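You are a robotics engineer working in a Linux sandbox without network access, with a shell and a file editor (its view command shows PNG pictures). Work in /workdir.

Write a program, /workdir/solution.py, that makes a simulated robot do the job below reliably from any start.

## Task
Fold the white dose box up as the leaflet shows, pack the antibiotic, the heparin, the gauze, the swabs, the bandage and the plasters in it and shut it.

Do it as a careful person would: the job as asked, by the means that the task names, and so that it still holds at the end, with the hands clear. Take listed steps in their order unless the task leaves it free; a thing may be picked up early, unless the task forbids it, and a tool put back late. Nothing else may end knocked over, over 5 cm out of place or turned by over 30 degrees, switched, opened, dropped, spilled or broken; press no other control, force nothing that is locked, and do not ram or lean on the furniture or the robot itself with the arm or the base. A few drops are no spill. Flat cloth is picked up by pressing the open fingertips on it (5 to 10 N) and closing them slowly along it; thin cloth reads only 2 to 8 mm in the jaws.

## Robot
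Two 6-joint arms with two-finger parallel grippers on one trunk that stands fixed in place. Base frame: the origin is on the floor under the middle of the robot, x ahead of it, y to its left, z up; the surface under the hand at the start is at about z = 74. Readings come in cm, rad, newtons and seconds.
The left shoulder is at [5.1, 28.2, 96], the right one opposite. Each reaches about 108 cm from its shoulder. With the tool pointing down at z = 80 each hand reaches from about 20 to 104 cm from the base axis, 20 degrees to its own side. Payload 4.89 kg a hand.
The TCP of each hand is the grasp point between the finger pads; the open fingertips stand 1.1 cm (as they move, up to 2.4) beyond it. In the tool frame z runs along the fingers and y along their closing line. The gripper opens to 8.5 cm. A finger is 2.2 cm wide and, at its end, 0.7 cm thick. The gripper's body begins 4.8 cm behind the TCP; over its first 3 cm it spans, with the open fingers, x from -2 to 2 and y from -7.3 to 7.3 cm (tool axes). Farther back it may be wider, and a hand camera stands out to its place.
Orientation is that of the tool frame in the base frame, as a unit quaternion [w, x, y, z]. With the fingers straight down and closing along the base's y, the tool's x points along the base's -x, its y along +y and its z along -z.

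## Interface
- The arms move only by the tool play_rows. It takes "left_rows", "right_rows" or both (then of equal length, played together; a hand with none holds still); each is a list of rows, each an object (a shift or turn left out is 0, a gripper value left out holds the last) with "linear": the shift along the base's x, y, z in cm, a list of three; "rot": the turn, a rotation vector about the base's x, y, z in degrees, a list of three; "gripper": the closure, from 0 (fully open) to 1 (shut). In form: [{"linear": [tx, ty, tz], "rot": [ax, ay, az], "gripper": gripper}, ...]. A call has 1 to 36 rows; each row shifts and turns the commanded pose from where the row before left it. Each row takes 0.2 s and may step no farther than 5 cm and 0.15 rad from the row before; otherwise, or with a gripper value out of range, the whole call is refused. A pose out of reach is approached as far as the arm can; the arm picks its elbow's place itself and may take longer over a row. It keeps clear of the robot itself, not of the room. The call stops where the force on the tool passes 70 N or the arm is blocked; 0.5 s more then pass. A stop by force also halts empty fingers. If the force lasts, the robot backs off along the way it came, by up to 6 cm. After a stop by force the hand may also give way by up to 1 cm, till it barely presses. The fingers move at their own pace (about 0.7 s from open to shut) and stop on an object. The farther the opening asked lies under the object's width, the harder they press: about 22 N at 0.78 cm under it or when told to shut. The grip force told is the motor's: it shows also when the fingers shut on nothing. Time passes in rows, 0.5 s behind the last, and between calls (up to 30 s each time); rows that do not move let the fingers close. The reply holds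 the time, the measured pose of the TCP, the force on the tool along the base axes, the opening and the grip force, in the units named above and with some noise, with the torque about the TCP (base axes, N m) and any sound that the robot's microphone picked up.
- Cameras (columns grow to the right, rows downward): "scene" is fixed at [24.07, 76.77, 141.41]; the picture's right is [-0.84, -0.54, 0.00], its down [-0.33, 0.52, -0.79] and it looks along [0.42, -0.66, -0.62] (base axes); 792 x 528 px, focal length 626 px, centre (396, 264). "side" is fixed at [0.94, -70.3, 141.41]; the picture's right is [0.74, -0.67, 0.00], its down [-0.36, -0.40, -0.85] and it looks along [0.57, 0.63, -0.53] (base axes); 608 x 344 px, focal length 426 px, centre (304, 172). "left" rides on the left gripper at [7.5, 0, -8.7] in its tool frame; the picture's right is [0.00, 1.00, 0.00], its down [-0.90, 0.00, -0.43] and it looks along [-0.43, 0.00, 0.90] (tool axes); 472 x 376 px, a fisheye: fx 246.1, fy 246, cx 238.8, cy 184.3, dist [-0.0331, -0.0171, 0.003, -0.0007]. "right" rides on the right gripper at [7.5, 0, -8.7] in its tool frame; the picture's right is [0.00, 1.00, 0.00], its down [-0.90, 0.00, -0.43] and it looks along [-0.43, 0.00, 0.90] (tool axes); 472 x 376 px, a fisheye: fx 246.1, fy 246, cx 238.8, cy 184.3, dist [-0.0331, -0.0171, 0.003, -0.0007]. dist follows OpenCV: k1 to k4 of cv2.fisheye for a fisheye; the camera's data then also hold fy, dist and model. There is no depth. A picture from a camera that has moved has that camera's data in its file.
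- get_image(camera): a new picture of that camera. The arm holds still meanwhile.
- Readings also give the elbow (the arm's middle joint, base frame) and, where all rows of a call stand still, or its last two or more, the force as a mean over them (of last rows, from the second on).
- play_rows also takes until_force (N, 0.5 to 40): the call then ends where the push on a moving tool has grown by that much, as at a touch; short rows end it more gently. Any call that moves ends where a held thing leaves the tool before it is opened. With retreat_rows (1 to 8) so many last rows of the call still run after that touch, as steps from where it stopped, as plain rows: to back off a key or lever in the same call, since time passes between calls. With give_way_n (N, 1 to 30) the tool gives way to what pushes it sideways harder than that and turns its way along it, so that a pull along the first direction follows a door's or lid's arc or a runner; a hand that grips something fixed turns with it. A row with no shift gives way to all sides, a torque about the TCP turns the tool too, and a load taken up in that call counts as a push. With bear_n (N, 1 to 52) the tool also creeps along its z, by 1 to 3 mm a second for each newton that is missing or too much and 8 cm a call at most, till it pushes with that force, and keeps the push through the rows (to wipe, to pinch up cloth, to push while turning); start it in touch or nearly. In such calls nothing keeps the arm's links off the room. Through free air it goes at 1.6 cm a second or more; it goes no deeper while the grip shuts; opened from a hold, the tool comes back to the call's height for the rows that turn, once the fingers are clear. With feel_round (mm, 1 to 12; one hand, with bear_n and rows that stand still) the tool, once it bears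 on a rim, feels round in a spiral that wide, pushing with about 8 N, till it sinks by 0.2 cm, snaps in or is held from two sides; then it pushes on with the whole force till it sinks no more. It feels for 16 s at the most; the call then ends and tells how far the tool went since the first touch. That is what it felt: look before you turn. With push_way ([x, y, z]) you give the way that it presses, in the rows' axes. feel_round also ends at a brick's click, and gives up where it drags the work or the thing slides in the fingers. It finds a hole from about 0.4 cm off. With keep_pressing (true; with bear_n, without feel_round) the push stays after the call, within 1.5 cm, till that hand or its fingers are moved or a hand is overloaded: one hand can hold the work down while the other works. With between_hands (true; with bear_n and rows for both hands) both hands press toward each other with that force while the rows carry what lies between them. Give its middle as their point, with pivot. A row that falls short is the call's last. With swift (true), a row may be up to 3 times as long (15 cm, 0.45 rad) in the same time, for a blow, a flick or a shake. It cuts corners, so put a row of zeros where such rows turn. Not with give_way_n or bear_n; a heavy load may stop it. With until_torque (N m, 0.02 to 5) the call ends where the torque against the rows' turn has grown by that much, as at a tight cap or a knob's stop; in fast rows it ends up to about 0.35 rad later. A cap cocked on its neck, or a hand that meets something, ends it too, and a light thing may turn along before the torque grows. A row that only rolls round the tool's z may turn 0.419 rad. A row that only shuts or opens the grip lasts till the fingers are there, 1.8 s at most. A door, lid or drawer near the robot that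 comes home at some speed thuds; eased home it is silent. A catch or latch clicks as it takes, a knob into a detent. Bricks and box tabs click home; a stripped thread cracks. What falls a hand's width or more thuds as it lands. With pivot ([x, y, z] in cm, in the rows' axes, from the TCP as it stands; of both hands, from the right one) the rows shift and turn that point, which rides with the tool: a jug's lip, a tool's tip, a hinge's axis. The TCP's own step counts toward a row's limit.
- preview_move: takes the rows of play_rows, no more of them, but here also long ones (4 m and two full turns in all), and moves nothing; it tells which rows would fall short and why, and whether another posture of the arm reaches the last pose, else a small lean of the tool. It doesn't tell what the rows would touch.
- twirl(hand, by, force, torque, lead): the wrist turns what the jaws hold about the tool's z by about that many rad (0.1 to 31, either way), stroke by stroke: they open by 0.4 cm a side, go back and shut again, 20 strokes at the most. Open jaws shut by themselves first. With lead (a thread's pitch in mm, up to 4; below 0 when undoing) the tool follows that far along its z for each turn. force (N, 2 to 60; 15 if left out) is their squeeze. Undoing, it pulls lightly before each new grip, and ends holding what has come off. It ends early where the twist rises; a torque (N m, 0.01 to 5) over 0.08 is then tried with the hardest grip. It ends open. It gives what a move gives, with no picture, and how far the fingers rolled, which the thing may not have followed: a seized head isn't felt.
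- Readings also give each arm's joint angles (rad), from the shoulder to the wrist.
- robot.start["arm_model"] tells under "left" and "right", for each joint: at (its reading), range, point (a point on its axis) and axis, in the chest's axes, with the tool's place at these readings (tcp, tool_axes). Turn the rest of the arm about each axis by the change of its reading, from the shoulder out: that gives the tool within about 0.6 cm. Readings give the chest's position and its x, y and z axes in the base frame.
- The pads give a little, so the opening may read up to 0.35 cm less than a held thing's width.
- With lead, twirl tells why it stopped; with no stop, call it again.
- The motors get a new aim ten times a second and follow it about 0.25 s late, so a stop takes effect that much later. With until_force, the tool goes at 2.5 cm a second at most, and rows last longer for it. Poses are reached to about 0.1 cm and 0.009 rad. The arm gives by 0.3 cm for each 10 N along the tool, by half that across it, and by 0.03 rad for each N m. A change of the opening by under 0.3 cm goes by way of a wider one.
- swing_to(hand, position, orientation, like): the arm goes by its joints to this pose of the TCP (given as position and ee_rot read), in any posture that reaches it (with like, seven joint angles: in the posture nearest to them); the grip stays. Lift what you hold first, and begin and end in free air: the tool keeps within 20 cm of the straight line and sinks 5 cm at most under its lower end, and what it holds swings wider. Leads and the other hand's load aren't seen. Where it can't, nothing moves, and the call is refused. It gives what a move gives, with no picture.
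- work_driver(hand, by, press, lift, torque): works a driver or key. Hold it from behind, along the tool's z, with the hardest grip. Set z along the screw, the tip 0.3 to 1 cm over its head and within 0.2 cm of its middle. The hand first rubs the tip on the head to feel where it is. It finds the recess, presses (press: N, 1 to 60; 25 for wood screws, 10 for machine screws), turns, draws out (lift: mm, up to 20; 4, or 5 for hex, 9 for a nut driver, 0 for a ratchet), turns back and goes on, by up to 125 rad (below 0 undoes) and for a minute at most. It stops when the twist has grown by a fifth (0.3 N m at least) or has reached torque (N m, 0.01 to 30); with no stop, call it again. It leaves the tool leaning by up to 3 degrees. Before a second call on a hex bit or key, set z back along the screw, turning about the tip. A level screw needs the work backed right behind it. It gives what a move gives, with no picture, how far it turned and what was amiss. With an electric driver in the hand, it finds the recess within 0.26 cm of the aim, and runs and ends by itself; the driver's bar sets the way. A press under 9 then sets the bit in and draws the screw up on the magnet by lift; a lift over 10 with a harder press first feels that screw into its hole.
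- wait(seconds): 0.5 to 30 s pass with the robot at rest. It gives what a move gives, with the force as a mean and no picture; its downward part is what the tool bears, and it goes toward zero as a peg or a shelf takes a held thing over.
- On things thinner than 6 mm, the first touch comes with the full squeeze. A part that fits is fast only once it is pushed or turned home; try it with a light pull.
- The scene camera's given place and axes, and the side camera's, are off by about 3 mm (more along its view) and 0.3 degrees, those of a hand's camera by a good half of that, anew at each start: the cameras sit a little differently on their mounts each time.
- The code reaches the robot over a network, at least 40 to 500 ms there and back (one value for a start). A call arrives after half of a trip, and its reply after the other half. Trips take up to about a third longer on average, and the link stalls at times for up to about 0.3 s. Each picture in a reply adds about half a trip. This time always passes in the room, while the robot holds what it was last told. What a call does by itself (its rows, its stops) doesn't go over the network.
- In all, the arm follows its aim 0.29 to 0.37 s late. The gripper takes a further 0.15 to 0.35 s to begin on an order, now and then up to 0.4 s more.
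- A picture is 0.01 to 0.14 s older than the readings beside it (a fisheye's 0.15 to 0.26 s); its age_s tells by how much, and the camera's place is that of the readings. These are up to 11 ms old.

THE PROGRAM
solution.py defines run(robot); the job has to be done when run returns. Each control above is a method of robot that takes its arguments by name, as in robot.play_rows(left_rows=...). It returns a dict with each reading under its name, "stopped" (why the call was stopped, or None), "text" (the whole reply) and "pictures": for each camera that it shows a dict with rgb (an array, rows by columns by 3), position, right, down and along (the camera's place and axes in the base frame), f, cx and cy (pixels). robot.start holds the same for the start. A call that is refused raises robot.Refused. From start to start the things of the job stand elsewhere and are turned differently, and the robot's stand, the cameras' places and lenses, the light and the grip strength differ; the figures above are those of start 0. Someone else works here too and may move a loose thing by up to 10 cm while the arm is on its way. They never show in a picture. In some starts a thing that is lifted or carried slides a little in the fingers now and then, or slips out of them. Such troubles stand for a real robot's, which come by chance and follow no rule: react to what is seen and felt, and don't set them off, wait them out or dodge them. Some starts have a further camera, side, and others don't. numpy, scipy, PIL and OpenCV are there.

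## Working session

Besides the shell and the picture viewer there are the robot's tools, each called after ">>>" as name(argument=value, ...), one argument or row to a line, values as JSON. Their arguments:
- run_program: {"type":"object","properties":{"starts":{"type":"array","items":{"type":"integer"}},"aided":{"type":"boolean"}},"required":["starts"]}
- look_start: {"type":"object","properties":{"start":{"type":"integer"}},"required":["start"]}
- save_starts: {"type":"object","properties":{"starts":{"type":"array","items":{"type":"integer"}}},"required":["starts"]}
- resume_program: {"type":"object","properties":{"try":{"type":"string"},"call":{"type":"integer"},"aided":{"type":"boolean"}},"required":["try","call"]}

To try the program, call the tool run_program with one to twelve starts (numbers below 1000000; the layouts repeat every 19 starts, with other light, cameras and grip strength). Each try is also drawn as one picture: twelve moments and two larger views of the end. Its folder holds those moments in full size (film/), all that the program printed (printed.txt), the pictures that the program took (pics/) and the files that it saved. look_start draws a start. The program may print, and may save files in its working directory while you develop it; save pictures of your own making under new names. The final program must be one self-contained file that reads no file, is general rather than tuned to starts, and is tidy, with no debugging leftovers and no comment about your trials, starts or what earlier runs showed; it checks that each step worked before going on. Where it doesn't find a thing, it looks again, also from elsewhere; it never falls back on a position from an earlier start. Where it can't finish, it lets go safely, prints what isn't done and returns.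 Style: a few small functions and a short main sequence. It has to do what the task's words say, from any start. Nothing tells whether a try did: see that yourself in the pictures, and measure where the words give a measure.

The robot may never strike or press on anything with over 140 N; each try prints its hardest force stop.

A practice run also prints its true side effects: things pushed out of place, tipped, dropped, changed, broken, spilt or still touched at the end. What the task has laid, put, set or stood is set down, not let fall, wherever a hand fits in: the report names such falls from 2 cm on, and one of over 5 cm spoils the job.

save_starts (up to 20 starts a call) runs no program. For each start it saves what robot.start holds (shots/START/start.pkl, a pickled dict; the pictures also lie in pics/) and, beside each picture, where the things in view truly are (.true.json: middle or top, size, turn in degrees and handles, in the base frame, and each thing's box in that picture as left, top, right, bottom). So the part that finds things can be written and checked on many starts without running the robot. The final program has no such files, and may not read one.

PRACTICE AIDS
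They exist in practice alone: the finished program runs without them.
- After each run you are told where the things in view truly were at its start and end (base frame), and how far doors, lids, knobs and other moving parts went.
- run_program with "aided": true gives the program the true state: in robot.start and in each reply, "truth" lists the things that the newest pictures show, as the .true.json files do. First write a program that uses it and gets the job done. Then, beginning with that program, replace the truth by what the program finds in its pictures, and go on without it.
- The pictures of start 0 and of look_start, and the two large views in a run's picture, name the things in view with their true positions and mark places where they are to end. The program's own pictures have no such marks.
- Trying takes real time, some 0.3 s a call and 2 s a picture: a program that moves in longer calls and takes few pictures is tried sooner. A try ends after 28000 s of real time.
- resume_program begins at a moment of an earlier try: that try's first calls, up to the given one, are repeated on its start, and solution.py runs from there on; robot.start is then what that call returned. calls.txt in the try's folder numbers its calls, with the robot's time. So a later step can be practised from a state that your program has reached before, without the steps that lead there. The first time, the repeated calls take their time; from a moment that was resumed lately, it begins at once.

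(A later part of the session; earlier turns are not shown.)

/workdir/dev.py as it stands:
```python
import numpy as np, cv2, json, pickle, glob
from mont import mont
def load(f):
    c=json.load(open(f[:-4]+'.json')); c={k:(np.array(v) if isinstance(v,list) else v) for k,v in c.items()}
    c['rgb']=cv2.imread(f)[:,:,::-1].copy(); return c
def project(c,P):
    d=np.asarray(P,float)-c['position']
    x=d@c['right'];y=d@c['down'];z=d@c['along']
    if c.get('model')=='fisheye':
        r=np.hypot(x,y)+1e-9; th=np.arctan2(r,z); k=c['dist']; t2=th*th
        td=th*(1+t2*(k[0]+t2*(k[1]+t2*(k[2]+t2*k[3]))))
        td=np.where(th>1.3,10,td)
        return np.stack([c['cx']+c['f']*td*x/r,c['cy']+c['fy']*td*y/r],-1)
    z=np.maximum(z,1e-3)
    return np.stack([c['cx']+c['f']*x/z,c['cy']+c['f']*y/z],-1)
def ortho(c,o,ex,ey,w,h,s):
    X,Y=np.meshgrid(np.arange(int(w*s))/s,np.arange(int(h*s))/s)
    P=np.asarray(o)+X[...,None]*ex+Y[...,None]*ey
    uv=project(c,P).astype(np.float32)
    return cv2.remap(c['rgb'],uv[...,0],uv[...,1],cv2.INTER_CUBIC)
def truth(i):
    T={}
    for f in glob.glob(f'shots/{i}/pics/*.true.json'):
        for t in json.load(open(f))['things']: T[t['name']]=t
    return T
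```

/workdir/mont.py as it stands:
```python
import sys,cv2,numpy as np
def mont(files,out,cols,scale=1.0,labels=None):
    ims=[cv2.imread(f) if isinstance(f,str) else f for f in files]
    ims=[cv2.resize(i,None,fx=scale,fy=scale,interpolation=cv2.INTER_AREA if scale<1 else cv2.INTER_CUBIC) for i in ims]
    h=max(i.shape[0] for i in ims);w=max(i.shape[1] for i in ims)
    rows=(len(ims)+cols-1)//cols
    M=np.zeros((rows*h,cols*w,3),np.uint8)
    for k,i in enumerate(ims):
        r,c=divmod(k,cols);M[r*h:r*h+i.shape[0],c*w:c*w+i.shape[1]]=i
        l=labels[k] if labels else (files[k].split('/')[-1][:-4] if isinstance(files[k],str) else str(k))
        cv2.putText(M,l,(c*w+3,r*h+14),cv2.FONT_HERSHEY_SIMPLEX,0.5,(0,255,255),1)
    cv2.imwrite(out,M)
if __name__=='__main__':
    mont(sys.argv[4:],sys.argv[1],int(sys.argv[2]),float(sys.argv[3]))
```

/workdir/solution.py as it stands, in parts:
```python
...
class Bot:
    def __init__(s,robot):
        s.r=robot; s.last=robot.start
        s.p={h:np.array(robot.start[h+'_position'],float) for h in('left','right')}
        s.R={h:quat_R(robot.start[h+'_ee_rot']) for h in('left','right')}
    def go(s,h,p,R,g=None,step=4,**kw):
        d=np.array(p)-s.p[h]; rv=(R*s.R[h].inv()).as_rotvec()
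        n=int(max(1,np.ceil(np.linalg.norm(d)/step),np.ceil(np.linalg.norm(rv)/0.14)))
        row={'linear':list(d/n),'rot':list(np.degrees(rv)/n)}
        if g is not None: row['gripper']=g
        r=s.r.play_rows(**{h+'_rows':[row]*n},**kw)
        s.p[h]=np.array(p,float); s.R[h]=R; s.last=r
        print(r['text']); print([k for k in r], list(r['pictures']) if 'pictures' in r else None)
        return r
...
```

View /workdir/v/a.png

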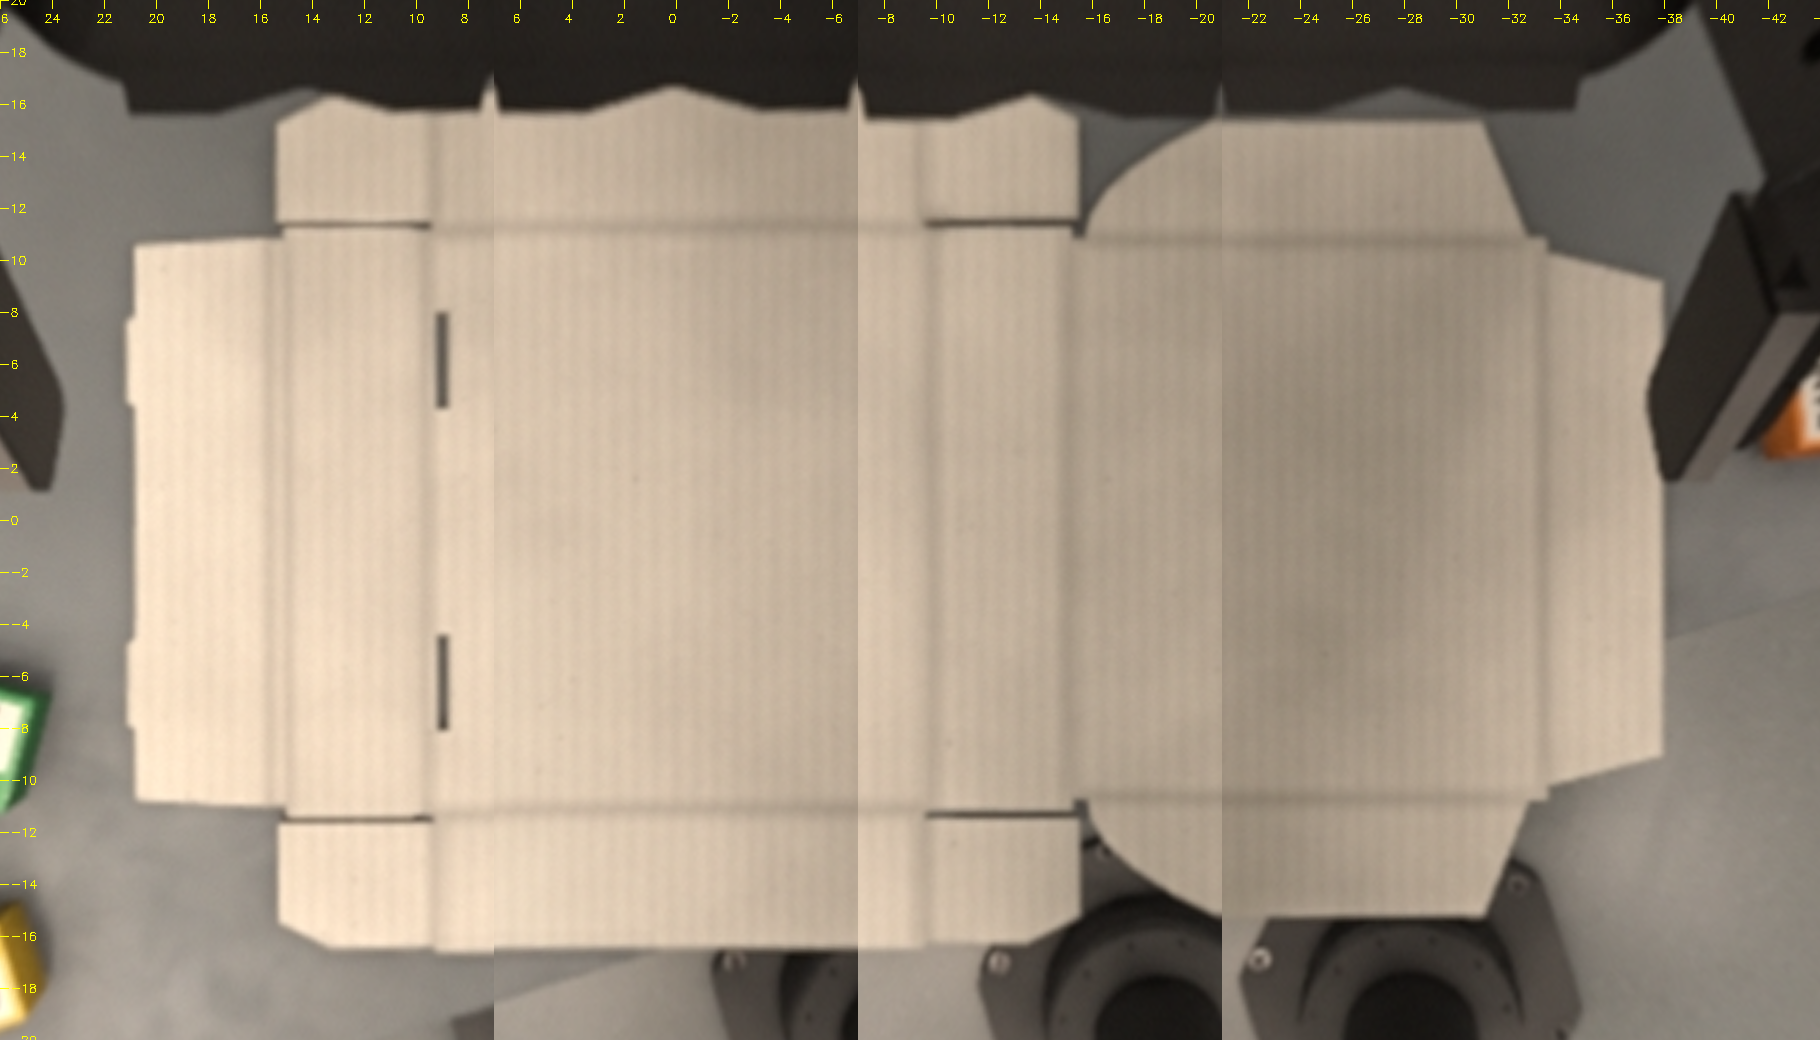

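View /workdir/v/b.png

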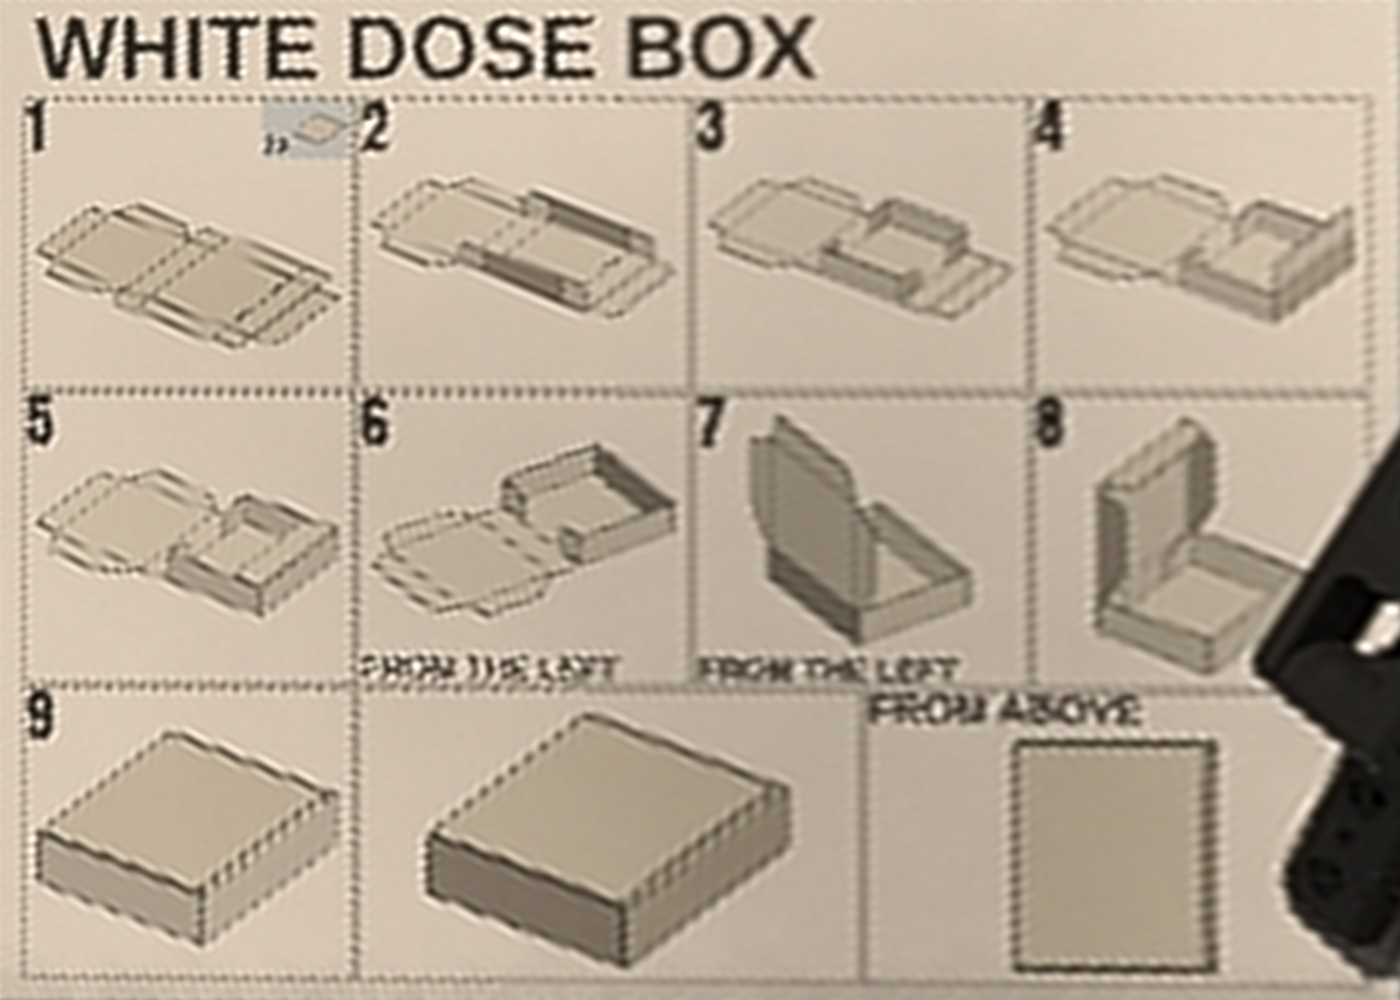

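```bash
cd /workdir; grep -E "^left_position|^right_position" runs/002_start0/printed.txt | paste - -; ls shots/*/pics/000_side.png | wc -l
cat > lib.py <<'E'
import numpy as np, cv2, pickle
from scipy.spatial.transform import Rotation as Rot, Slerp
def quat_R(q): return Rot.from_quat([q[1],q[2],q[3],q[0]])
DOWN=Rot.from_quat([0,1,0,0])
def rx(a): return Rot.from_euler('x',a,degrees=True)
def ry(a): return Rot.from_euler('y',a,degrees=True)
def rz(a): return Rot.from_euler('z',a,degrees=True)
A=lambda *a: np.array(a,float)
np.set_printoptions(precision=2,suppress=True,linewidth=200)
TIP=2.4
class Bot:
    def __init__(s,robot):
        s.r=robot; s.last=robot.start; s.p={}; s.R={}; s.parts={}
        for h in('left','right'): s.sync(h)
        s.frame()
    def sync(s,h):
        s.p[h]=np.array(s.last[h+'_position'],float); s.R[h]=quat_R(s.last[h+'_ee_rot'])
    def truth(s): return {t['name'].replace('white dose box','').strip():t for t in s.last['truth']}
    def frame(s):
        T=s.truth()
        if '' not in T: return
        b=T['']; s.o=A(b['centre'][0],b['centre'][1],74); yaw=b['yaw']-180
        s.B=rz(yaw); num=den=0
        for k,v in(('inner wall',18.3),('lid flap',-35.5),('lid',-24.1)):
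            if k in T and abs(T[k]['centre'][2]-74.1)<0.3:
                q=s.B.inv().apply(np.array(T[k]['centre'])-s.o); num+=-q[0]*q[1]; den+=q[1]**2
        if den: yaw+=np.degrees(num/den)
        s.B=rz(yaw)
    def tip(s,h):
        R=quat_R(s.last[h+'_ee_rot'])
        return s.B.inv().apply(np.array(s.last[h+'_position'])+R.apply([0,0,TIP])-s.o)
    def force(s,h): return s.B.inv().apply(s.last[h+'_force'])
    def rows(s,h,pts,step,g):
        rows=[];p,R=s.p[h],s.R[h]
        for q,Q in pts:
            Q=s.B*Q*DOWN; q=s.o+s.B.apply(q)
            t0=p+R.apply([0,0,TIP]); rv=(Q*R.inv()).as_rotvec()
            n=int(max(1,np.ceil(np.linalg.norm(q-t0)/step),np.ceil(np.linalg.norm(rv)/0.14)))
            for k in range(1,n+1):
                Rk=Rot.from_rotvec(rv*k/n)*R; pk=t0+(q-t0)*k/n-Rk.apply([0,0,TIP])
                rows.append((pk,Rk))
            p,R=rows[-1]
        return rows
    def play(s,P,g=None,tag='',**kw):
        n=max(len(v) for v in P.values())
        for a in range(0,n,36):
            args={}
            for h,v in P.items():
                rr=[]
                for k in range(a,min(n,a+36)):
                    p,R=v[min(k,len(v)-1)]
                    row={'linear':[float(x) for x in p-s.p[h]],'rot':[float(x) for x in (R*s.R[h].inv()).as_rotvec(degrees=True)]}
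                    if g is not None: row['gripper']=g
                    rr.append(row); s.p[h],s.R[h]=p,R
                args[h+'_rows']=rr
            s.last=s.r.play_rows(**args,**kw)
            if s.last['stopped'] or 'bear_n' in kw:
                for h in P: s.sync(h)
                break
        s.show(tag,list(P))
        return s.last
    def go(s,h,pts,g=None,step=4,tag='',**kw):
        return s.play({h:s.rows(h,pts,step,g)},g,tag,**kw)
    def show(s,tag,hs=('left','right')):
        L=s.last; T=s.truth()
        extra=[l for l in L['text'].split('\n') if not l.startswith(('t:','left_','right_','chest','left joints','right joints','taken'))]
        b=T.get('',{})
        print(f"[{L['t']}] {tag}",' '.join(f"{h[0]}:{s.tip(h)} F{s.force(h).round(1)} o{L[h+'_opening']}" for h in hs),'|',' '.join(extra)[:200])
        print('     box',b.get('centre'),b.get('yaw'),b.get('tilt'),{''.join(w[0] for w in k.split())if len(k.split())>1 else k:t['now'] for k,t in T.items() if 'now' in t and abs(t['now'])>0.5})
    def pic(s,c):
        s.last=s.r.get_image(camera=c); return s.last['pictures'][c]
    def wait(s,t,tag='wait'):
        s.last=s.r.wait(seconds=t); s.show(tag)
E
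cat > exp.py <<'E'
def run(robot):
    b=Bot(robot)
    Rl=rx(25); I=rz(0)
    b.go('left',[(A(0,7,8),Rl)],g=1,tag='over')
    b.go('left',[(A(0,7,1),Rl)])
    b.go('left',[(A(0,7,-1),Rl)],step=0.2,until_force=10,tag='pin')
    b.wait(0.5)
    R=rx(0)
    b.go('right',[(A(-18.5,-6,12),R)],g=1,tag='over')
    b.go('right',[(A(18.5,-6,12),R)],g=1,tag='over')
    b.go('right',[(A(18.5,-6,1),R)])
    b.go('right',[(A(18.5,-6,-1),R)],step=0.1,until_force=3,tag='table')
    z=b.tip('right')[2]
    b.wait(0.5)
    b.go('right',[(A(18.5,-6,z+0.1),R)],tag='up')
    b.go('right',[(A(16.5,-6,z+0.1),R)],step=0.1,until_force=3,tag='edge')
    b.wait(0.5)
    t=b.tip('right'); r=5.35
    for a0,a1 in((0,10),(10,20),(20,40),(40,60)):
        b.go('right',[(t+A((r-0.05)*np.cos(a)-r,0,r*np.sin(a)),R) for a in np.radians(np.linspace(a0,a1,6)[1:])],tag=f'arc{a1}')
    b.pic('scene');b.pic('side');b.show('pic')
    b.go('right',[(b.tip('right')+A(4,0,0),R)],step=0.5,tag='release')
    b.wait(5);b.wait(20)
E
cat lib.py exp.py > solution.py
```

```text
left_position: [60.89, 25.11, 106.84]	right_position: [49.95, -39.89, 107.99]
left_position: [71.38, 7.24, 99.93]	right_position: [49.95, -39.88, 108.0]
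left_position: [73.76, 1.33, 95.07]	right_position: [49.95, -39.87, 108.01]
left_position: [75.55, -6.57, 94.91]	right_position: [49.95, -39.88, 108.0]
left_position: [79.02, 5.1, 95.0]	right_position: [49.99, -39.78, 108.04]
left_position: [75.59, -6.69, 87.96]	right_position: [49.94, -39.86, 108.03]
left_position: [78.94, 4.84, 87.89]	right_position: [49.95, -39.82, 108.03]
left_position: [67.91, 23.13, 90.09]	right_position: [49.97, -39.84, 108.02]
left_position: [63.79, 9.54, 90.0]	right_position: [49.93, -39.86, 108.03]
left_position: [59.44, -3.84, 89.86]	right_position: [49.93, -39.86, 108.03]
left_position: [55.52, -17.15, 89.91]	right_position: [49.93, -39.88, 108.03]
left_position: [61.51, 1.93, 105.01]	right_position: [49.95, -39.82, 108.03]
left_position: [54.95, 35.11, 99.93]	right_position: [49.94, -39.81, 108.04]
19
```

>>> run_program(
  starts=[0],
  aided=true,
)

```text
start 0: the program crashed; ended at 34 s after 18 calls; force stops 0; side effects: dose box is still touched; picture: runs/003_start0/film.png
truly, at the start (base frame, cm): white dose box middle [63.8, 9.6, 74.1], turned 163.0 degrees; antibiotic middle [55.8, 41.5, 75.1], turned 90.0 degrees; white dose box inside top [63.8, 9.4, 74.3], turned 163.0 degrees; heparin middle [88.8, 38.4, 75.0], turned -105.0 degrees; gauze middle [65.1, 38.9, 75.0], turned -122.0 degrees; swabs middle [77.2, -33.1, 75.1], turned 83.0 degrees; bandage middle [56.0, -33.6, 75.2], turned -12.0 degrees; plasters middle [64.1, -50.2, 74.9], turned -92.0 degrees; white dose box right front ear middle [54.3, 25.4, 74.1], turned to -0.0 degrees (shut 90.0, open 0.0); white dose box wall top middle [68.4, 24.2, 74.1], turned to -0.0 degrees (shut 90.0, open 0.0); white dose box front wall middle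 [67.5, 21.3, 74.1], turned to -0.0 degrees (shut 90.0, open 0.0); white dose box inner wall middle [69.3, 27.0, 74.1], turned to -0.0 degrees (shut 90.0, open 0.0); white dose box lid middle [56.6, -13.5, 74.1], turned to 0.0 degrees (shut 90.0, open 0.0); white dose box lid flap middle [53.2, -24.3, 74.1], turned to 0.0 degrees (shut 90.0, open 0.0); white dose box right lid wing middle [44.3, -10.0, 74.1], turned to 0.0 degrees (shut 90.0, open 0.0); white dose box right side middle [50.7, 13.7, 74.1], turned to 0.0 degrees (shut 90.0, open 0.0)
truly, at the end (base frame, cm): white dose box middle [63.8, 9.6, 74.1], turned 163.0 degrees; antibiotic middle [55.8, 41.5, 75.1], turned 90.0 degrees; white dose box inside top [63.8, 9.4, 74.3], turned 163.0 degrees; heparin middle [88.8, 38.4, 75.0], turned -105.0 degrees; gauze middle [65.1, 38.9, 75.0], turned -122.0 degrees; swabs middle [77.2, -33.1, 75.1], turned 83.0 degrees; bandage middle [56.0, -33.6, 75.2], turned -12.0 degrees; plasters middle [64.1, -50.2, 74.9], turned -92.0 degrees; white dose box front wall middle [67.5, 21.4, 74.1], turned to 0.0 degrees (shut 90.0, open 0.0); white dose box wall top middle [68.4, 24.2, 74.1], turned to -0.0 degrees (shut 90.0, open 0.0); white dose box inner wall middle [69.3, 27.0, 74.1], turned to -0.0 degrees (shut 90.0, open 0.0); white dose box right side middle [50.6, 13.7, 74.2], turned to 0.0 degrees (shut 90.0, open 0.0); white dose box left side middle [77.0, 5.5, 74.1], turned to 0.0 degrees (shut 90.0, open 0.0); white dose box right front ear middle [54.3, 25.4, 74.2], turned to 0.0 degrees (shut 90.0, open 0.0); white dose box left front ear middle [80.6, 17.2, 74.1], turned to 0.0 degrees (shut 90.0, open 0.0); white dose box back wall middle [60.1, -2.2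, 74.1], turned to 0.0 degrees (shut 90.0, open 0.0)
truly, parts that move: white dose box right front ear turns from 90 (shut) to 0 (open) degrees: -0 at the start, -0 to -0 on the way, 0 at the end; white dose box wall top turns from 90 (shut) to 0 (open) degrees: -0 at the start, -0 to -0 on the way, -0 at the end; white dose box front wall turns from 90 (shut) to 0 (open) degrees: -0 at the start, -0 to -0 on the way, 0 at the end; white dose box inner wall turns from 90 (shut) to 0 (open) degrees: -0 at the start, -0 to -0 on the way, -0 at the end; white dose box lid turns from 90 (shut) to 0 (open) degrees: 0 at the start, 0 to 0 on the way, -0 at the end; white dose box lid flap turns from 90 (shut) to 0 (open) degrees: 0 at the start, 0 to 0 on the way, 0 at the end; white dose box right lid wing turns from 90 (shut) to 0 (open) degrees: 0 at the start, 0 to 0 on the way, 0 at the end; white dose box right side turns from 90 (shut) to 0 (open) degrees: 0 at the start, 0 to 0 on the way, 0 at the end
 7 (left hand): the force on the tool changed by as much as was asked; the commanded pose now lies on the row's line, as far along as the tool got
     box [63.8, 9.6, 74.1] 163.0 0 {}
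[6.7] wait l:[-0.02  6.99  0.43] F[ 0.3 -0.4  3.6] o0.03 r:[ -1.99 -28.61  31.54] F[ 0.6 -0.2 -0.2] o8.52 | 
     box [63.8, 9.6, 74.1] 163.0 0 {}
[8.7] over r:[-12.16 -14.96  19.6 ] F[ 0.1 -0.6 -0.4] o0.0 | right hand out of reach, approached as far as the arm can: row 6 (row 6: the arm would meet the other arm; short by 2.1 cm and 0.017 rad)
     box [63.8, 9.6, 74.1] 163.0 0 {}
[10.1] over r:[ -3.75 -14.89  19.56] F[1.  1.2 0.2] o0.0 | right hand out of reach, approached as far as the arm can: row 3 (row 3: the arm would meet the other arm; short by 2.7 cm and 0.0 rad)
     box [63.8, 9.6, 74.1] 163.0 0 {}
[11.6]  r:[ -3.57 -15.12   8.65] F[ 0.3 -0.5 -0.8] o0.0 | 
     box [63.8, 9.6, 74.1] 163.0 0 {}
[16.4] table r:[ -3.63 -14.99   6.63] F[ 1.1  0.8 -0.1] o0.0 | 
     box [63.8, 9.6, 74.1] 163.0 0 {}
[17.6] wait l:[-0.03  7.    0.42] F[-0.   0.8  3.7] o0.03 r:[ -3.63 -14.99   6.64] F[ 0.6 -0.3  0.3] o0.0 | 
     box [63.8, 9.6, 74.1] 163.0 0 {}
[18.8] up r:[ -3.79 -15.14  14.23] F[ 0.  -0.1 -0.7] o0.0 | 
     box [63.8, 9.6, 74.1] 163.0 0 {}
[23.7] edge r:[ -5.76 -15.02  14.38] F[-0.7  0.7  0.2] o0.0 | 
     box [63.8, 9.6, 74.1] 163.0 0 {}
[24.8] wait l:[-0.03  7.    0.42] F[-0.1 -0.   3.3] o0.03 r:[ -5.75 -15.02  14.37] F[-0.3  0.1 -0.2] o0.0 | 
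     box [63.8, 9.6, 74.1] 163.0 0 {}
[27.9] arc10 r:[-28.15 -24.03  22.91] F[ 0.3 -0.2 -1. ] o0.0 | 
     box [63.8, 9.6, 74.1] 163.0 0 {}
[29.8] arc20 r:[-28.3  -24.01  23.84] F[ 1.   0.3 -0.4] o0.0 | 
     box [63.8, 9.6, 74.1] 163.0 0 {}
[31.6] arc40 r:[-29.28 -24.1   25.5 ] F[-0.1  0.8 -0.7] o0.0 | 
     box [63.8, 9.6, 74.1] 163.0 0 {}
[33.5] arc60 r:[-30.67 -24.1   26.62] F[0.  0.5 0.8] o0.0 | 
     box [63.8, 9.6, 74.1] 163.0 0 {}
Traceback (most recent call last):
  File "solution.py", line 94, in run
    b.pic('scene');b.pic('side');b.show('pic')
                                 ~~~~~~^^^^^^^
  File "solution.py", line 68, in show
    print(f"[{L['t']}] {tag}",' '.join(f"{h[0]}:{s.tip(h)} F{s.force(h).round(1)} o{L[h+'_opening']}" for h in hs),'|',' '.join(extra)[:200])
              ~^^^^^
KeyError: 't'
```

```bash
cd /workdir; cat $(ls -d runs/*/ | tail -1)printed.txt
```

```text
[2.2] over l:[-0.01  7.22  7.82] F[ 0.2 -1.1 -1.2] o0.03 | 
     box [63.8, 9.6, 74.1] 163.0 0 {}
[3.5]  l:[0.03 6.94 0.96] F[-0.1  1.1  0.6] o0.03 | 
     box [63.8, 9.6, 74.1] 163.0 0 {}
[5.5] pin l:[0.03 6.97 0.43] F[-0.1  0.7  2.5] o0.03 | stopped in row 7 (left hand): the force on the tool changed by as much as was asked; the commanded pose now lies on the row's line, as far along as the tool got
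     box [63.8, 9.6, 74.1] 163.0 0 {}
[6.7] wait l:[-0.02  6.99  0.43] F[ 0.3 -0.4  3.6] o0.03 r:[ -1.99 -28.61  31.54] F[ 0.6 -0.2 -0.2] o8.52 | 
     box [63.8, 9.6, 74.1] 163.0 0 {}
[8.7] over r:[-12.16 -14.96  19.6 ] F[ 0.1 -0.6 -0.4] o0.0 | right hand out of reach, approached as far as the arm can: row 6 (row 6: the arm would meet the other arm; short by 2.1 cm and 0.017 rad)
     box [63.8, 9.6, 74.1] 163.0 0 {}
[10.1] over r:[ -3.75 -14.89  19.56] F[1.  1.2 0.2] o0.0 | right hand out of reach, approached as far as the arm can: row 3 (row 3: the arm would meet the other arm; short by 2.7 cm and 0.0 rad)
     box [63.8, 9.6, 74.1] 163.0 0 {}
[11.6]  r:[ -3.57 -15.12   8.65] F[ 0.3 -0.5 -0.8] o0.0 | 
     box [63.8, 9.6, 74.1] 163.0 0 {}
[16.4] table r:[ -3.63 -14.99   6.63] F[ 1.1  0.8 -0.1] o0.0 | 
     box [63.8, 9.6, 74.1] 163.0 0 {}
[17.6] wait l:[-0.03  7.    0.42] F[-0.   0.8  3.7] o0.03 r:[ -3.63 -14.99   6.64] F[ 0.6 -0.3  0.3] o0.0 | 
     box [63.8, 9.6, 74.1] 163.0 0 {}
[18.8] up r:[ -3.79 -15.14  14.23] F[ 0.  -0.1 -0.7] o0.0 | 
     box [63.8, 9.6, 74.1] 163.0 0 {}
[23.7] edge r:[ -5.76 -15.02  14.38] F[-0.7  0.7  0.2] o0.0 | 
     box [63.8, 9.6, 74.1] 163.0 0 {}
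[24.8] wait l:[-0.03  7.    0.42] F[-0.1 -0.   3.3] o0.03 r:[ -5.75 -15.02  14.37] F[-0.3  0.1 -0.2] o0.0 | 
     box [63.8, 9.6, 74.1] 163.0 0 {}
[27.9] arc10 r:[-28.15 -24.03  22.91] F[ 0.3 -0.2 -1. ] o0.0 | 
     box [63.8, 9.6, 74.1] 163.0 0 {}
[29.8] arc20 r:[-28.3  -24.01  23.84] F[ 1.   0.3 -0.4] o0.0 | 
     box [63.8, 9.6, 74.1] 163.0 0 {}
[31.6] arc40 r:[-29.28 -24.1   25.5 ] F[-0.1  0.8 -0.7] o0.0 | 
     box [63.8, 9.6, 74.1] 163.0 0 {}
[33.5] arc60 r:[-30.67 -24.1   26.62] F[0.  0.5 0.8] o0.0 | 
     box [63.8, 9.6, 74.1] 163.0 0 {}
Traceback (most recent call last):
  File "solution.py", line 94, in run
    b.pic('scene');b.pic('side');b.show('pic')
                                 ~~~~~~^^^^^^^
  File "solution.py", line 68, in show
    print(f"[{L['t']}] {tag}",' '.join(f"{h[0]}:{s.tip(h)} F{s.force(h).round(1)} o{L[h+'_opening']}" for h in hs),'|',' '.join(extra)[:200])
              ~^^^^^
KeyError: 't'
```

View /workdir/runs/003_start0/film.png

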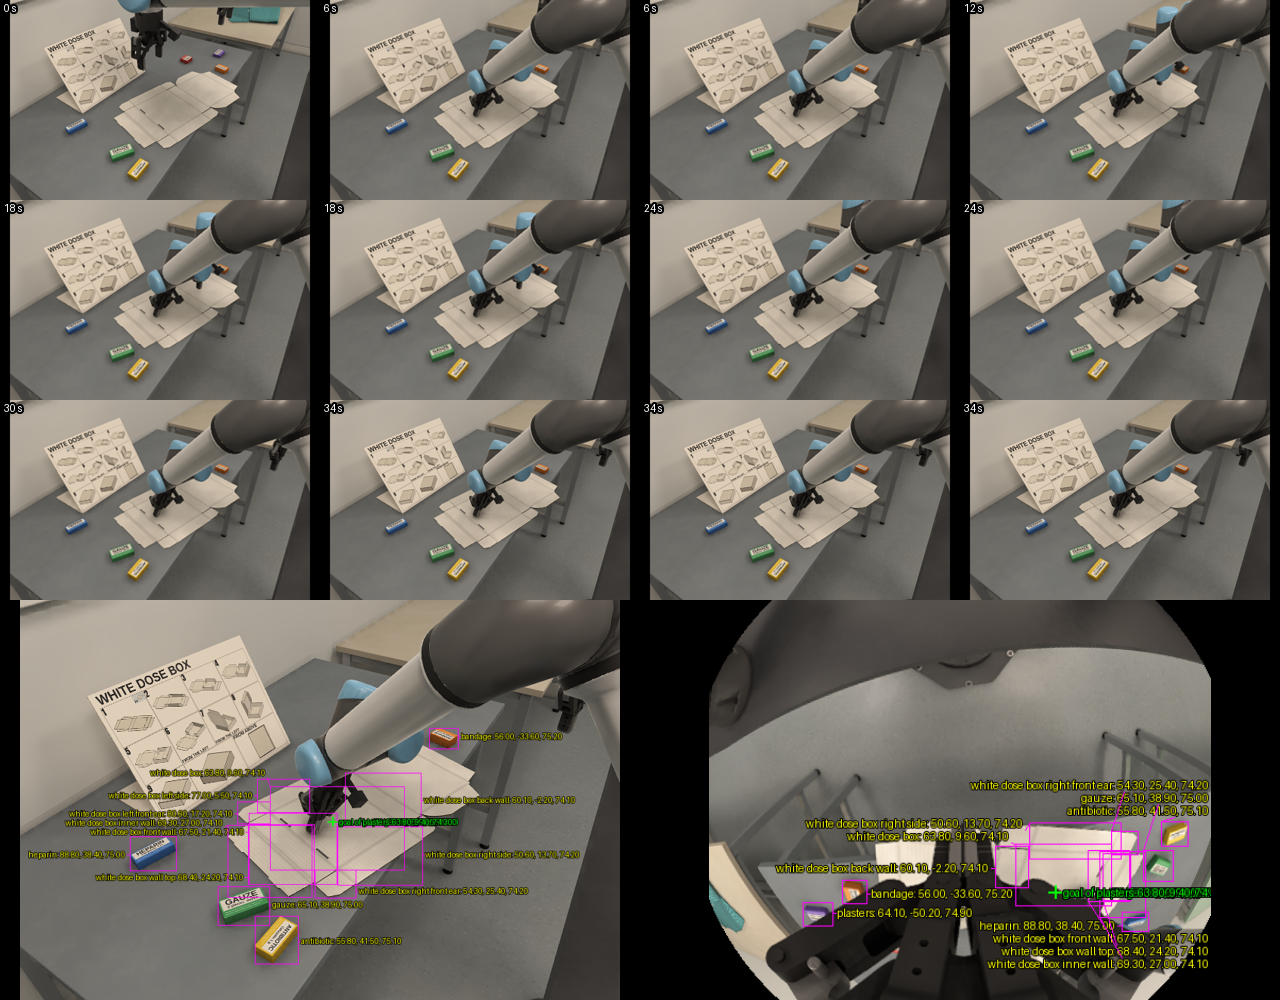

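```bash
cd /workdir; python3 - <<'E'
s=open('lib.py').read()
s=s.replace("if s.last['stopped'] or 'bear_n' in kw:","if s.last['stopped'] or 'bear_n' in kw or 'out of reach' in s.last['text']:")
s=s.replace("s.last=s.r.get_image(camera=c); return s.last['pictures'][c]","r=s.r.get_image(camera=c); s.last['truth']=r.get('truth'); return r['pictures'][c]")
open('lib.py','w').write(s)
E
cat > exp.py <<'E'
def run(robot):
    b=Bot(robot)
    Rl=rx(-30); I=rz(0)
    b.go('left',[(A(0,7,8),Rl)],g=1,tag='over')
    b.go('left',[(A(0,7,1),Rl)])
    b.go('left',[(A(0,7,-1),Rl)],step=0.2,until_force=10,tag='pin')
    b.go('left',[(b.tip('left')-A(0,0,0.3),Rl)],tag='pin')
    R=rx(0)
    b.go('right',[(A(18.5,-6,12),R)],g=1,tag='over')
    b.go('right',[(A(18.5,-6,1),R)])
    b.go('right',[(A(18.5,-6,-1),R)],step=0.1,until_force=3,tag='table')
    z=b.tip('right')[2]
    b.wait(0.5)
    b.go('right',[(A(18.5,-6,z+0.1),R)],tag='up')
    b.go('right',[(A(16.5,-6,z+0.1),R)],step=0.1,until_force=3,tag='edge')
    b.wait(0.5)
    b.pic('scene');b.pic('right');b.show('pic')
    t=b.tip('right'); r=5.35
    for a0,a1 in((0,10),(10,20),(20,40),(40,60)):
        b.go('right',[(t+A((r-0.05)*np.cos(a)-r,0,r*np.sin(a)),R) for a in np.radians(np.linspace(a0,a1,6)[1:])],tag=f'arc{a1}')
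    b.pic('scene');b.pic('side');b.show('pic')
    b.go('right',[(b.tip('right')+A(4,0,0),R)],step=0.5,tag='release')
    b.wait(5);b.wait(20)
E
cat lib.py exp.py > solution.py
```

```text
(no output)
```

>>> run_program(
  starts=[0],
  aided=true,
)

```text
start 0: the program ran to its end; ended at 58 s after 22 calls; force stops 0; side effects: dose box is still touched; picture: runs/004_start0/film.png
truly, at the start (base frame, cm): white dose box middle [63.8, 9.6, 74.1], turned 163.0 degrees; antibiotic middle [55.8, 41.5, 75.1], turned 90.0 degrees; white dose box inside top [63.8, 9.4, 74.3], turned 163.0 degrees; heparin middle [88.8, 38.4, 75.0], turned -105.0 degrees; gauze middle [65.1, 38.9, 75.0], turned -122.0 degrees; swabs middle [77.2, -33.1, 75.1], turned 83.0 degrees; bandage middle [56.0, -33.6, 75.2], turned -12.0 degrees; plasters middle [64.1, -50.2, 74.9], turned -92.0 degrees; white dose box right front ear middle [54.3, 25.4, 74.1], turned to -0.0 degrees (shut 90.0, open 0.0); white dose box wall top middle [68.4, 24.2, 74.1], turned to -0.0 degrees (shut 90.0, open 0.0); white dose box front wall middle [67.5, 21.3, 74.1], turned to -0.0 degrees (shut 90.0, open 0.0); white dose box inner wall middle [69.3, 27.0, 74.1], turned to -0.0 degrees (shut 90.0, open 0.0); white dose box lid middle [56.6, -13.5, 74.1], turned to 0.0 degrees (shut 90.0, open 0.0); white dose box lid flap middle [53.2, -24.3, 74.1], turned to 0.0 degrees (shut 90.0, open 0.0); white dose box right lid wing middle [44.3, -10.0, 74.1], turned to 0.0 degrees (shut 90.0, open 0.0); white dose box right side middle [50.7, 13.7, 74.1], turned to 0.0 degrees (shut 90.0, open 0.0)
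truly, at the end (base frame, cm): white dose box middle [63.6, 9.7, 74.1], turned 162.0 degrees; antibiotic middle [55.8, 41.5, 75.1], turned 90.0 degrees; white dose box inside top [63.5, 9.6, 74.3], turned 162.0 degrees; heparin middle [88.8, 38.4, 75.0], turned -105.0 degrees; gauze middle [65.1, 38.9, 75.0], turned -122.0 degrees; swabs middle [77.2, -33.1, 75.1], turned 83.0 degrees; bandage middle [56.0, -33.6, 75.2], turned -12.0 degrees; plasters middle [64.1, -50.2, 74.9], turned -92.0 degrees; white dose box front wall middle [67.4, 21.5, 74.2], turned to 0.0 degrees (shut 90.0, open 0.0); white dose box wall top middle [68.4, 24.3, 74.2], turned to -0.0 degrees (shut 90.0, open 0.0); white dose box inner wall middle [69.3, 27.1, 74.2], turned to -0.0 degrees (shut 90.0, open 0.0); white dose box left side middle [76.7, 5.4, 74.1], turned to 0.0 degrees (shut 90.0, open 0.0); white dose box left back ear middle [72.9, -6.2, 74.2], turned to 0.0 degrees (shut 90.0, open 0.0); white dose box left front ear middle [80.5, 17.1, 74.2], turned to 0.0 degrees (shut 90.0, open 0.0); white dose box right front ear middle [54.3, 25.7, 74.2], turned to 0.0 degrees (shut 90.0, open 0.0); white dose box right side middle [50.5, 14.0, 74.2], turned to 0.0 degrees (shut 90.0, open 0.0)
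truly, parts that move: white dose box right front ear turns from 90 (shut) to 0 (open) degrees: -0 at the start, -0 to -0 on the way, 0 at the end; white dose box wall top turns from 90 (shut) to 0 (open) degrees: -0 at the start, -0 to -0 on the way, -0 at the end; white dose box front wall turns from 90 (shut) to 0 (open) degrees: -0 at the start, -0 to -0 on the way, 0 at the end; white dose box inner wall turns from 90 (shut) to 0 (open) degrees: -0 at the start, -0 to -0 on the way, -0 at the end; white dose box lid turns from 90 (shut) to 0 (open) degrees: 0 at the start, 0 to 0 on the way, 0 at the end; white dose box lid flap turns from 90 (shut) to 0 (open) degrees: 0 at the start, 0 to 0 on the way, 0 at the end; white dose box right lid wing turns from 90 (shut) to 0 (open) degrees: 0 at the start, 0 to 0 on the way, 0 at the end; white dose box right side turns from 90 (shut) to 0 (open) degrees: 0 at the start, 0 to 0 on the way, 0 at the end
l:[0.01 7.01 0.47] F[-0.2 -0.1  2.5] o0.03 | stopped in row 7 (left hand): the force on the tool changed by as much as was asked; the commanded pose now lies on the row's line, as far along as the tool got
     box [63.8, 9.6, 74.1] 163.0 0 {}
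[6.6] pin l:[0.01 7.   0.4 ] F[-1.1 -0.5  9.1] o0.03 | 
     box [63.8, 9.6, 74.1] 163.0 0 {}
[9.4] over r:[18.46 -6.02 11.89] F[-0.8 -0.2  0.2] o0.01 | 
     box [63.8, 9.6, 74.1] 163.0 0 {}
[10.8]  r:[18.6  -6.22  1.07] F[ 0.1  0.7 -0.7] o0.01 | 
     box [63.8, 9.6, 74.1] 163.0 0 {}
[14.0] table r:[18.5  -6.11 -0.02] F[0.3 0.4 0.3] o0.01 | stopped in row 12 (right hand): the force on the tool changed by as much as was asked; the commanded pose now lies on the row's line, as far along as the tool got
     box [63.8, 9.6, 74.1] 163.0 0 {}
[15.1] wait l:[0.03 6.99 0.48] F[ 0.1 -1.2  2.5] o0.03 r:[18.51 -6.11 -0.02] F[-0.4 -0.4  0.2] o0.01 | 
     box [63.8, 9.6, 74.1] 163.0 0 {}
[16.2] up r:[18.45 -5.97  0.07] F[-0.7  0.3  0.2] o0.01 | 
     box [63.8, 9.6, 74.1] 163.0 0 {}
[19.7] edge r:[17.33 -5.98  0.07] F[ 0.  -0.1 -0.5] o0.01 | stopped in row 14 (right hand): the force on the tool changed by as much as was asked; the commanded pose now lies on the row's line, as far along as the tool got
     box [63.6, 9.7, 74.2] 162.0 0 {}
[20.8] wait l:[-0.    7.07  0.5 ] F[0.4 0.3 0.3] o0.03 r:[17.36 -5.99  0.07] F[ 0.6 -0.1 -0.2] o0.01 | 
     box [63.6, 9.7, 74.2] 162.0 0 {}
[20.8] pic l:[-0.    7.07  0.5 ] F[0.4 0.3 0.3] o0.03 r:[17.36 -5.99  0.07] F[ 0.6 -0.1 -0.2] o0.01 | 
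     box [63.6, 9.7, 74.2] 162.0 0 {}
[23.1] arc10 r:[17.23 -5.99  1.01] F[0.1 0.8 0.4] o0.01 | 
     box [63.6, 9.7, 74.1] 162.0 0 {}
[24.9] arc20 r:[17.1  -5.97  1.92] F[ 0.3 -0.3  0.2] o0.01 | 
     box [63.6, 9.7, 74.1] 162.0 0 {}
[26.8] arc40 r:[16.11 -5.98  3.55] F[ 0.1  0.7 -0.3] o0.01 | 
     box [63.6, 9.7, 74.1] 162.0 0 {}
[28.6] arc60 r:[14.76 -5.95  4.73] F[ 0.5  0.4 -0.3] o0.01 | 
     box [63.6, 9.7, 74.1] 162.0 0 {}
[28.6] pic l:[-0.01  7.06  0.5 ] F[-1.5 -0.   0.6] o0.03 r:[14.76 -5.95  4.73] F[ 0.5  0.4 -0.3] o0.01 | 
     box [63.6, 9.7, 74.1] 162.0 0 {}
[31.7] release r:[18.82 -5.94  4.64] F[-0.1  0.3 -0.3] o0.01 | 
     box [63.6, 9.7, 74.1] 162.0 0 {}
[37.3] wait l:[0.   7.06 0.5 ] F[-0.3  0.1  0.9] o0.03 r:[18.8  -5.93  4.67] F[-0.6  0.  -0.5] o0.01 | 
     box [63.6, 9.7, 74.1] 162.0 0 {}
[58.0] wait l:[-0.    7.07  0.5 ] F[0.5 0.1 0.2] o0.03 r:[18.8  -5.93  4.67] F[ 0.5 -1.  -0.2] o0.01 | 
     box [63.6, 9.7, 74.1] 162.0 0 {}
```

```bash
cd /workdir; cat $(ls -d runs/*/ | tail -1)printed.txt | head -16
```

```text
[2.2] over l:[0.02 7.17 7.93] F[ 0.4 -1.1 -1. ] o0.03 | 
     box [63.8, 9.6, 74.1] 163.0 0 {}
[3.5]  l:[-0.    6.91  0.94] F[-0.1  1.2  0.6] o0.03 | 
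     box [63.8, 9.6, 74.1] 163.0 0 {}
[5.5] pin l:[0.01 7.01 0.47] F[-0.2 -0.1  2.5] o0.03 | stopped in row 7 (left hand): the force on the tool changed by as much as was asked; the commanded pose now lies on the row's line, as far along as the tool got
     box [63.8, 9.6, 74.1] 163.0 0 {}
[6.6] pin l:[0.01 7.   0.4 ] F[-1.1 -0.5  9.1] o0.03 | 
     box [63.8, 9.6, 74.1] 163.0 0 {}
[9.4] over r:[18.46 -6.02 11.89] F[-0.8 -0.2  0.2] o0.01 | 
     box [63.8, 9.6, 74.1] 163.0 0 {}
[10.8]  r:[18.6  -6.22  1.07] F[ 0.1  0.7 -0.7] o0.01 | 
     box [63.8, 9.6, 74.1] 163.0 0 {}
[14.0] table r:[18.5  -6.11 -0.02] F[0.3 0.4 0.3] o0.01 | stopped in row 12 (right hand): the force on the tool changed by as much as was asked; the commanded pose now lies on the row's line, as far along as the tool got
     box [63.8, 9.6, 74.1] 163.0 0 {}
[15.1] wait l:[0.03 6.99 0.48] F[ 0.1 -1.2  2.5] o0.03 r:[18.51 -6.11 -0.02] F[-0.4 -0.4  0.2] o0.01 | 
     box [63.8, 9.6, 74.1] 163.0 0 {}
```

```bash
cd /workdir; python3 - <<'E'
s=open('lib.py').read()
s=s.replace("import numpy as np, cv2, pickle","import numpy as np, cv2, pickle, time\nT0=time.time()")
s=s.replace("""print(f"[{L['t']}] {tag}",""","""print(f"[{L['t']} w{time.time()-T0:.0f}] {tag}",""")
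s=s.replace("""' '.join(extra)[:200])
        print('     box',""","""' '.join(extra).replace('the force on the tool changed by as much as was asked; the commanded pose now lies on the row','F').replace("'s line, as far along as the tool got",'')[:160],'| box',""")
s+='''    def press(s,h,n,rows=4,tag='press',**kw):
        s.last=s.r.play_rows(**{h+'_rows':[{}]*rows},bear_n=n,keep_pressing=True,**kw); s.sync(h); s.show(tag)
'''
open('lib.py','w').write(s)
E
cat > exp.py <<'E'
def run(robot):
    b=Bot(robot)
    Rl=rx(-30); I=rz(0)
    b.go('left',[(A(0,4,8),Rl),(A(0,4,0.8),Rl)],g=1,tag='over')
    b.press('left',25,10,push_way=[0,0,-1])
    R=rx(0)
    b.go('right',[(A(18,-5,12),R),(A(18,-5,1),R)],g=1,tag='over')
    b.go('right',[(A(18,-5,0.08),R)],tag='up')
    b.go('right',[(A(17.3,-5,0.08),R)],step=0.1,tag='edge')
    b.wait(0.5)
    t=A(17.3,-5,0.08); r=5.35
    for a0,a1 in((0,10),(10,20),(20,40),(40,60)):
        b.go('right',[(t+A((r-0.05)*np.cos(a)-r,0,r*np.sin(a)),R) for a in np.radians(np.linspace(a0,a1,6)[1:])],tag=f'arc{a1}')
    b.pic('right');b.show('pic')
    b.go('right',[(b.tip('right')+A(4,0,0),R)],step=0.5,tag='release')
    b.wait(5)
E
cat lib.py exp.py > solution.py
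```

```text
(no output)
```

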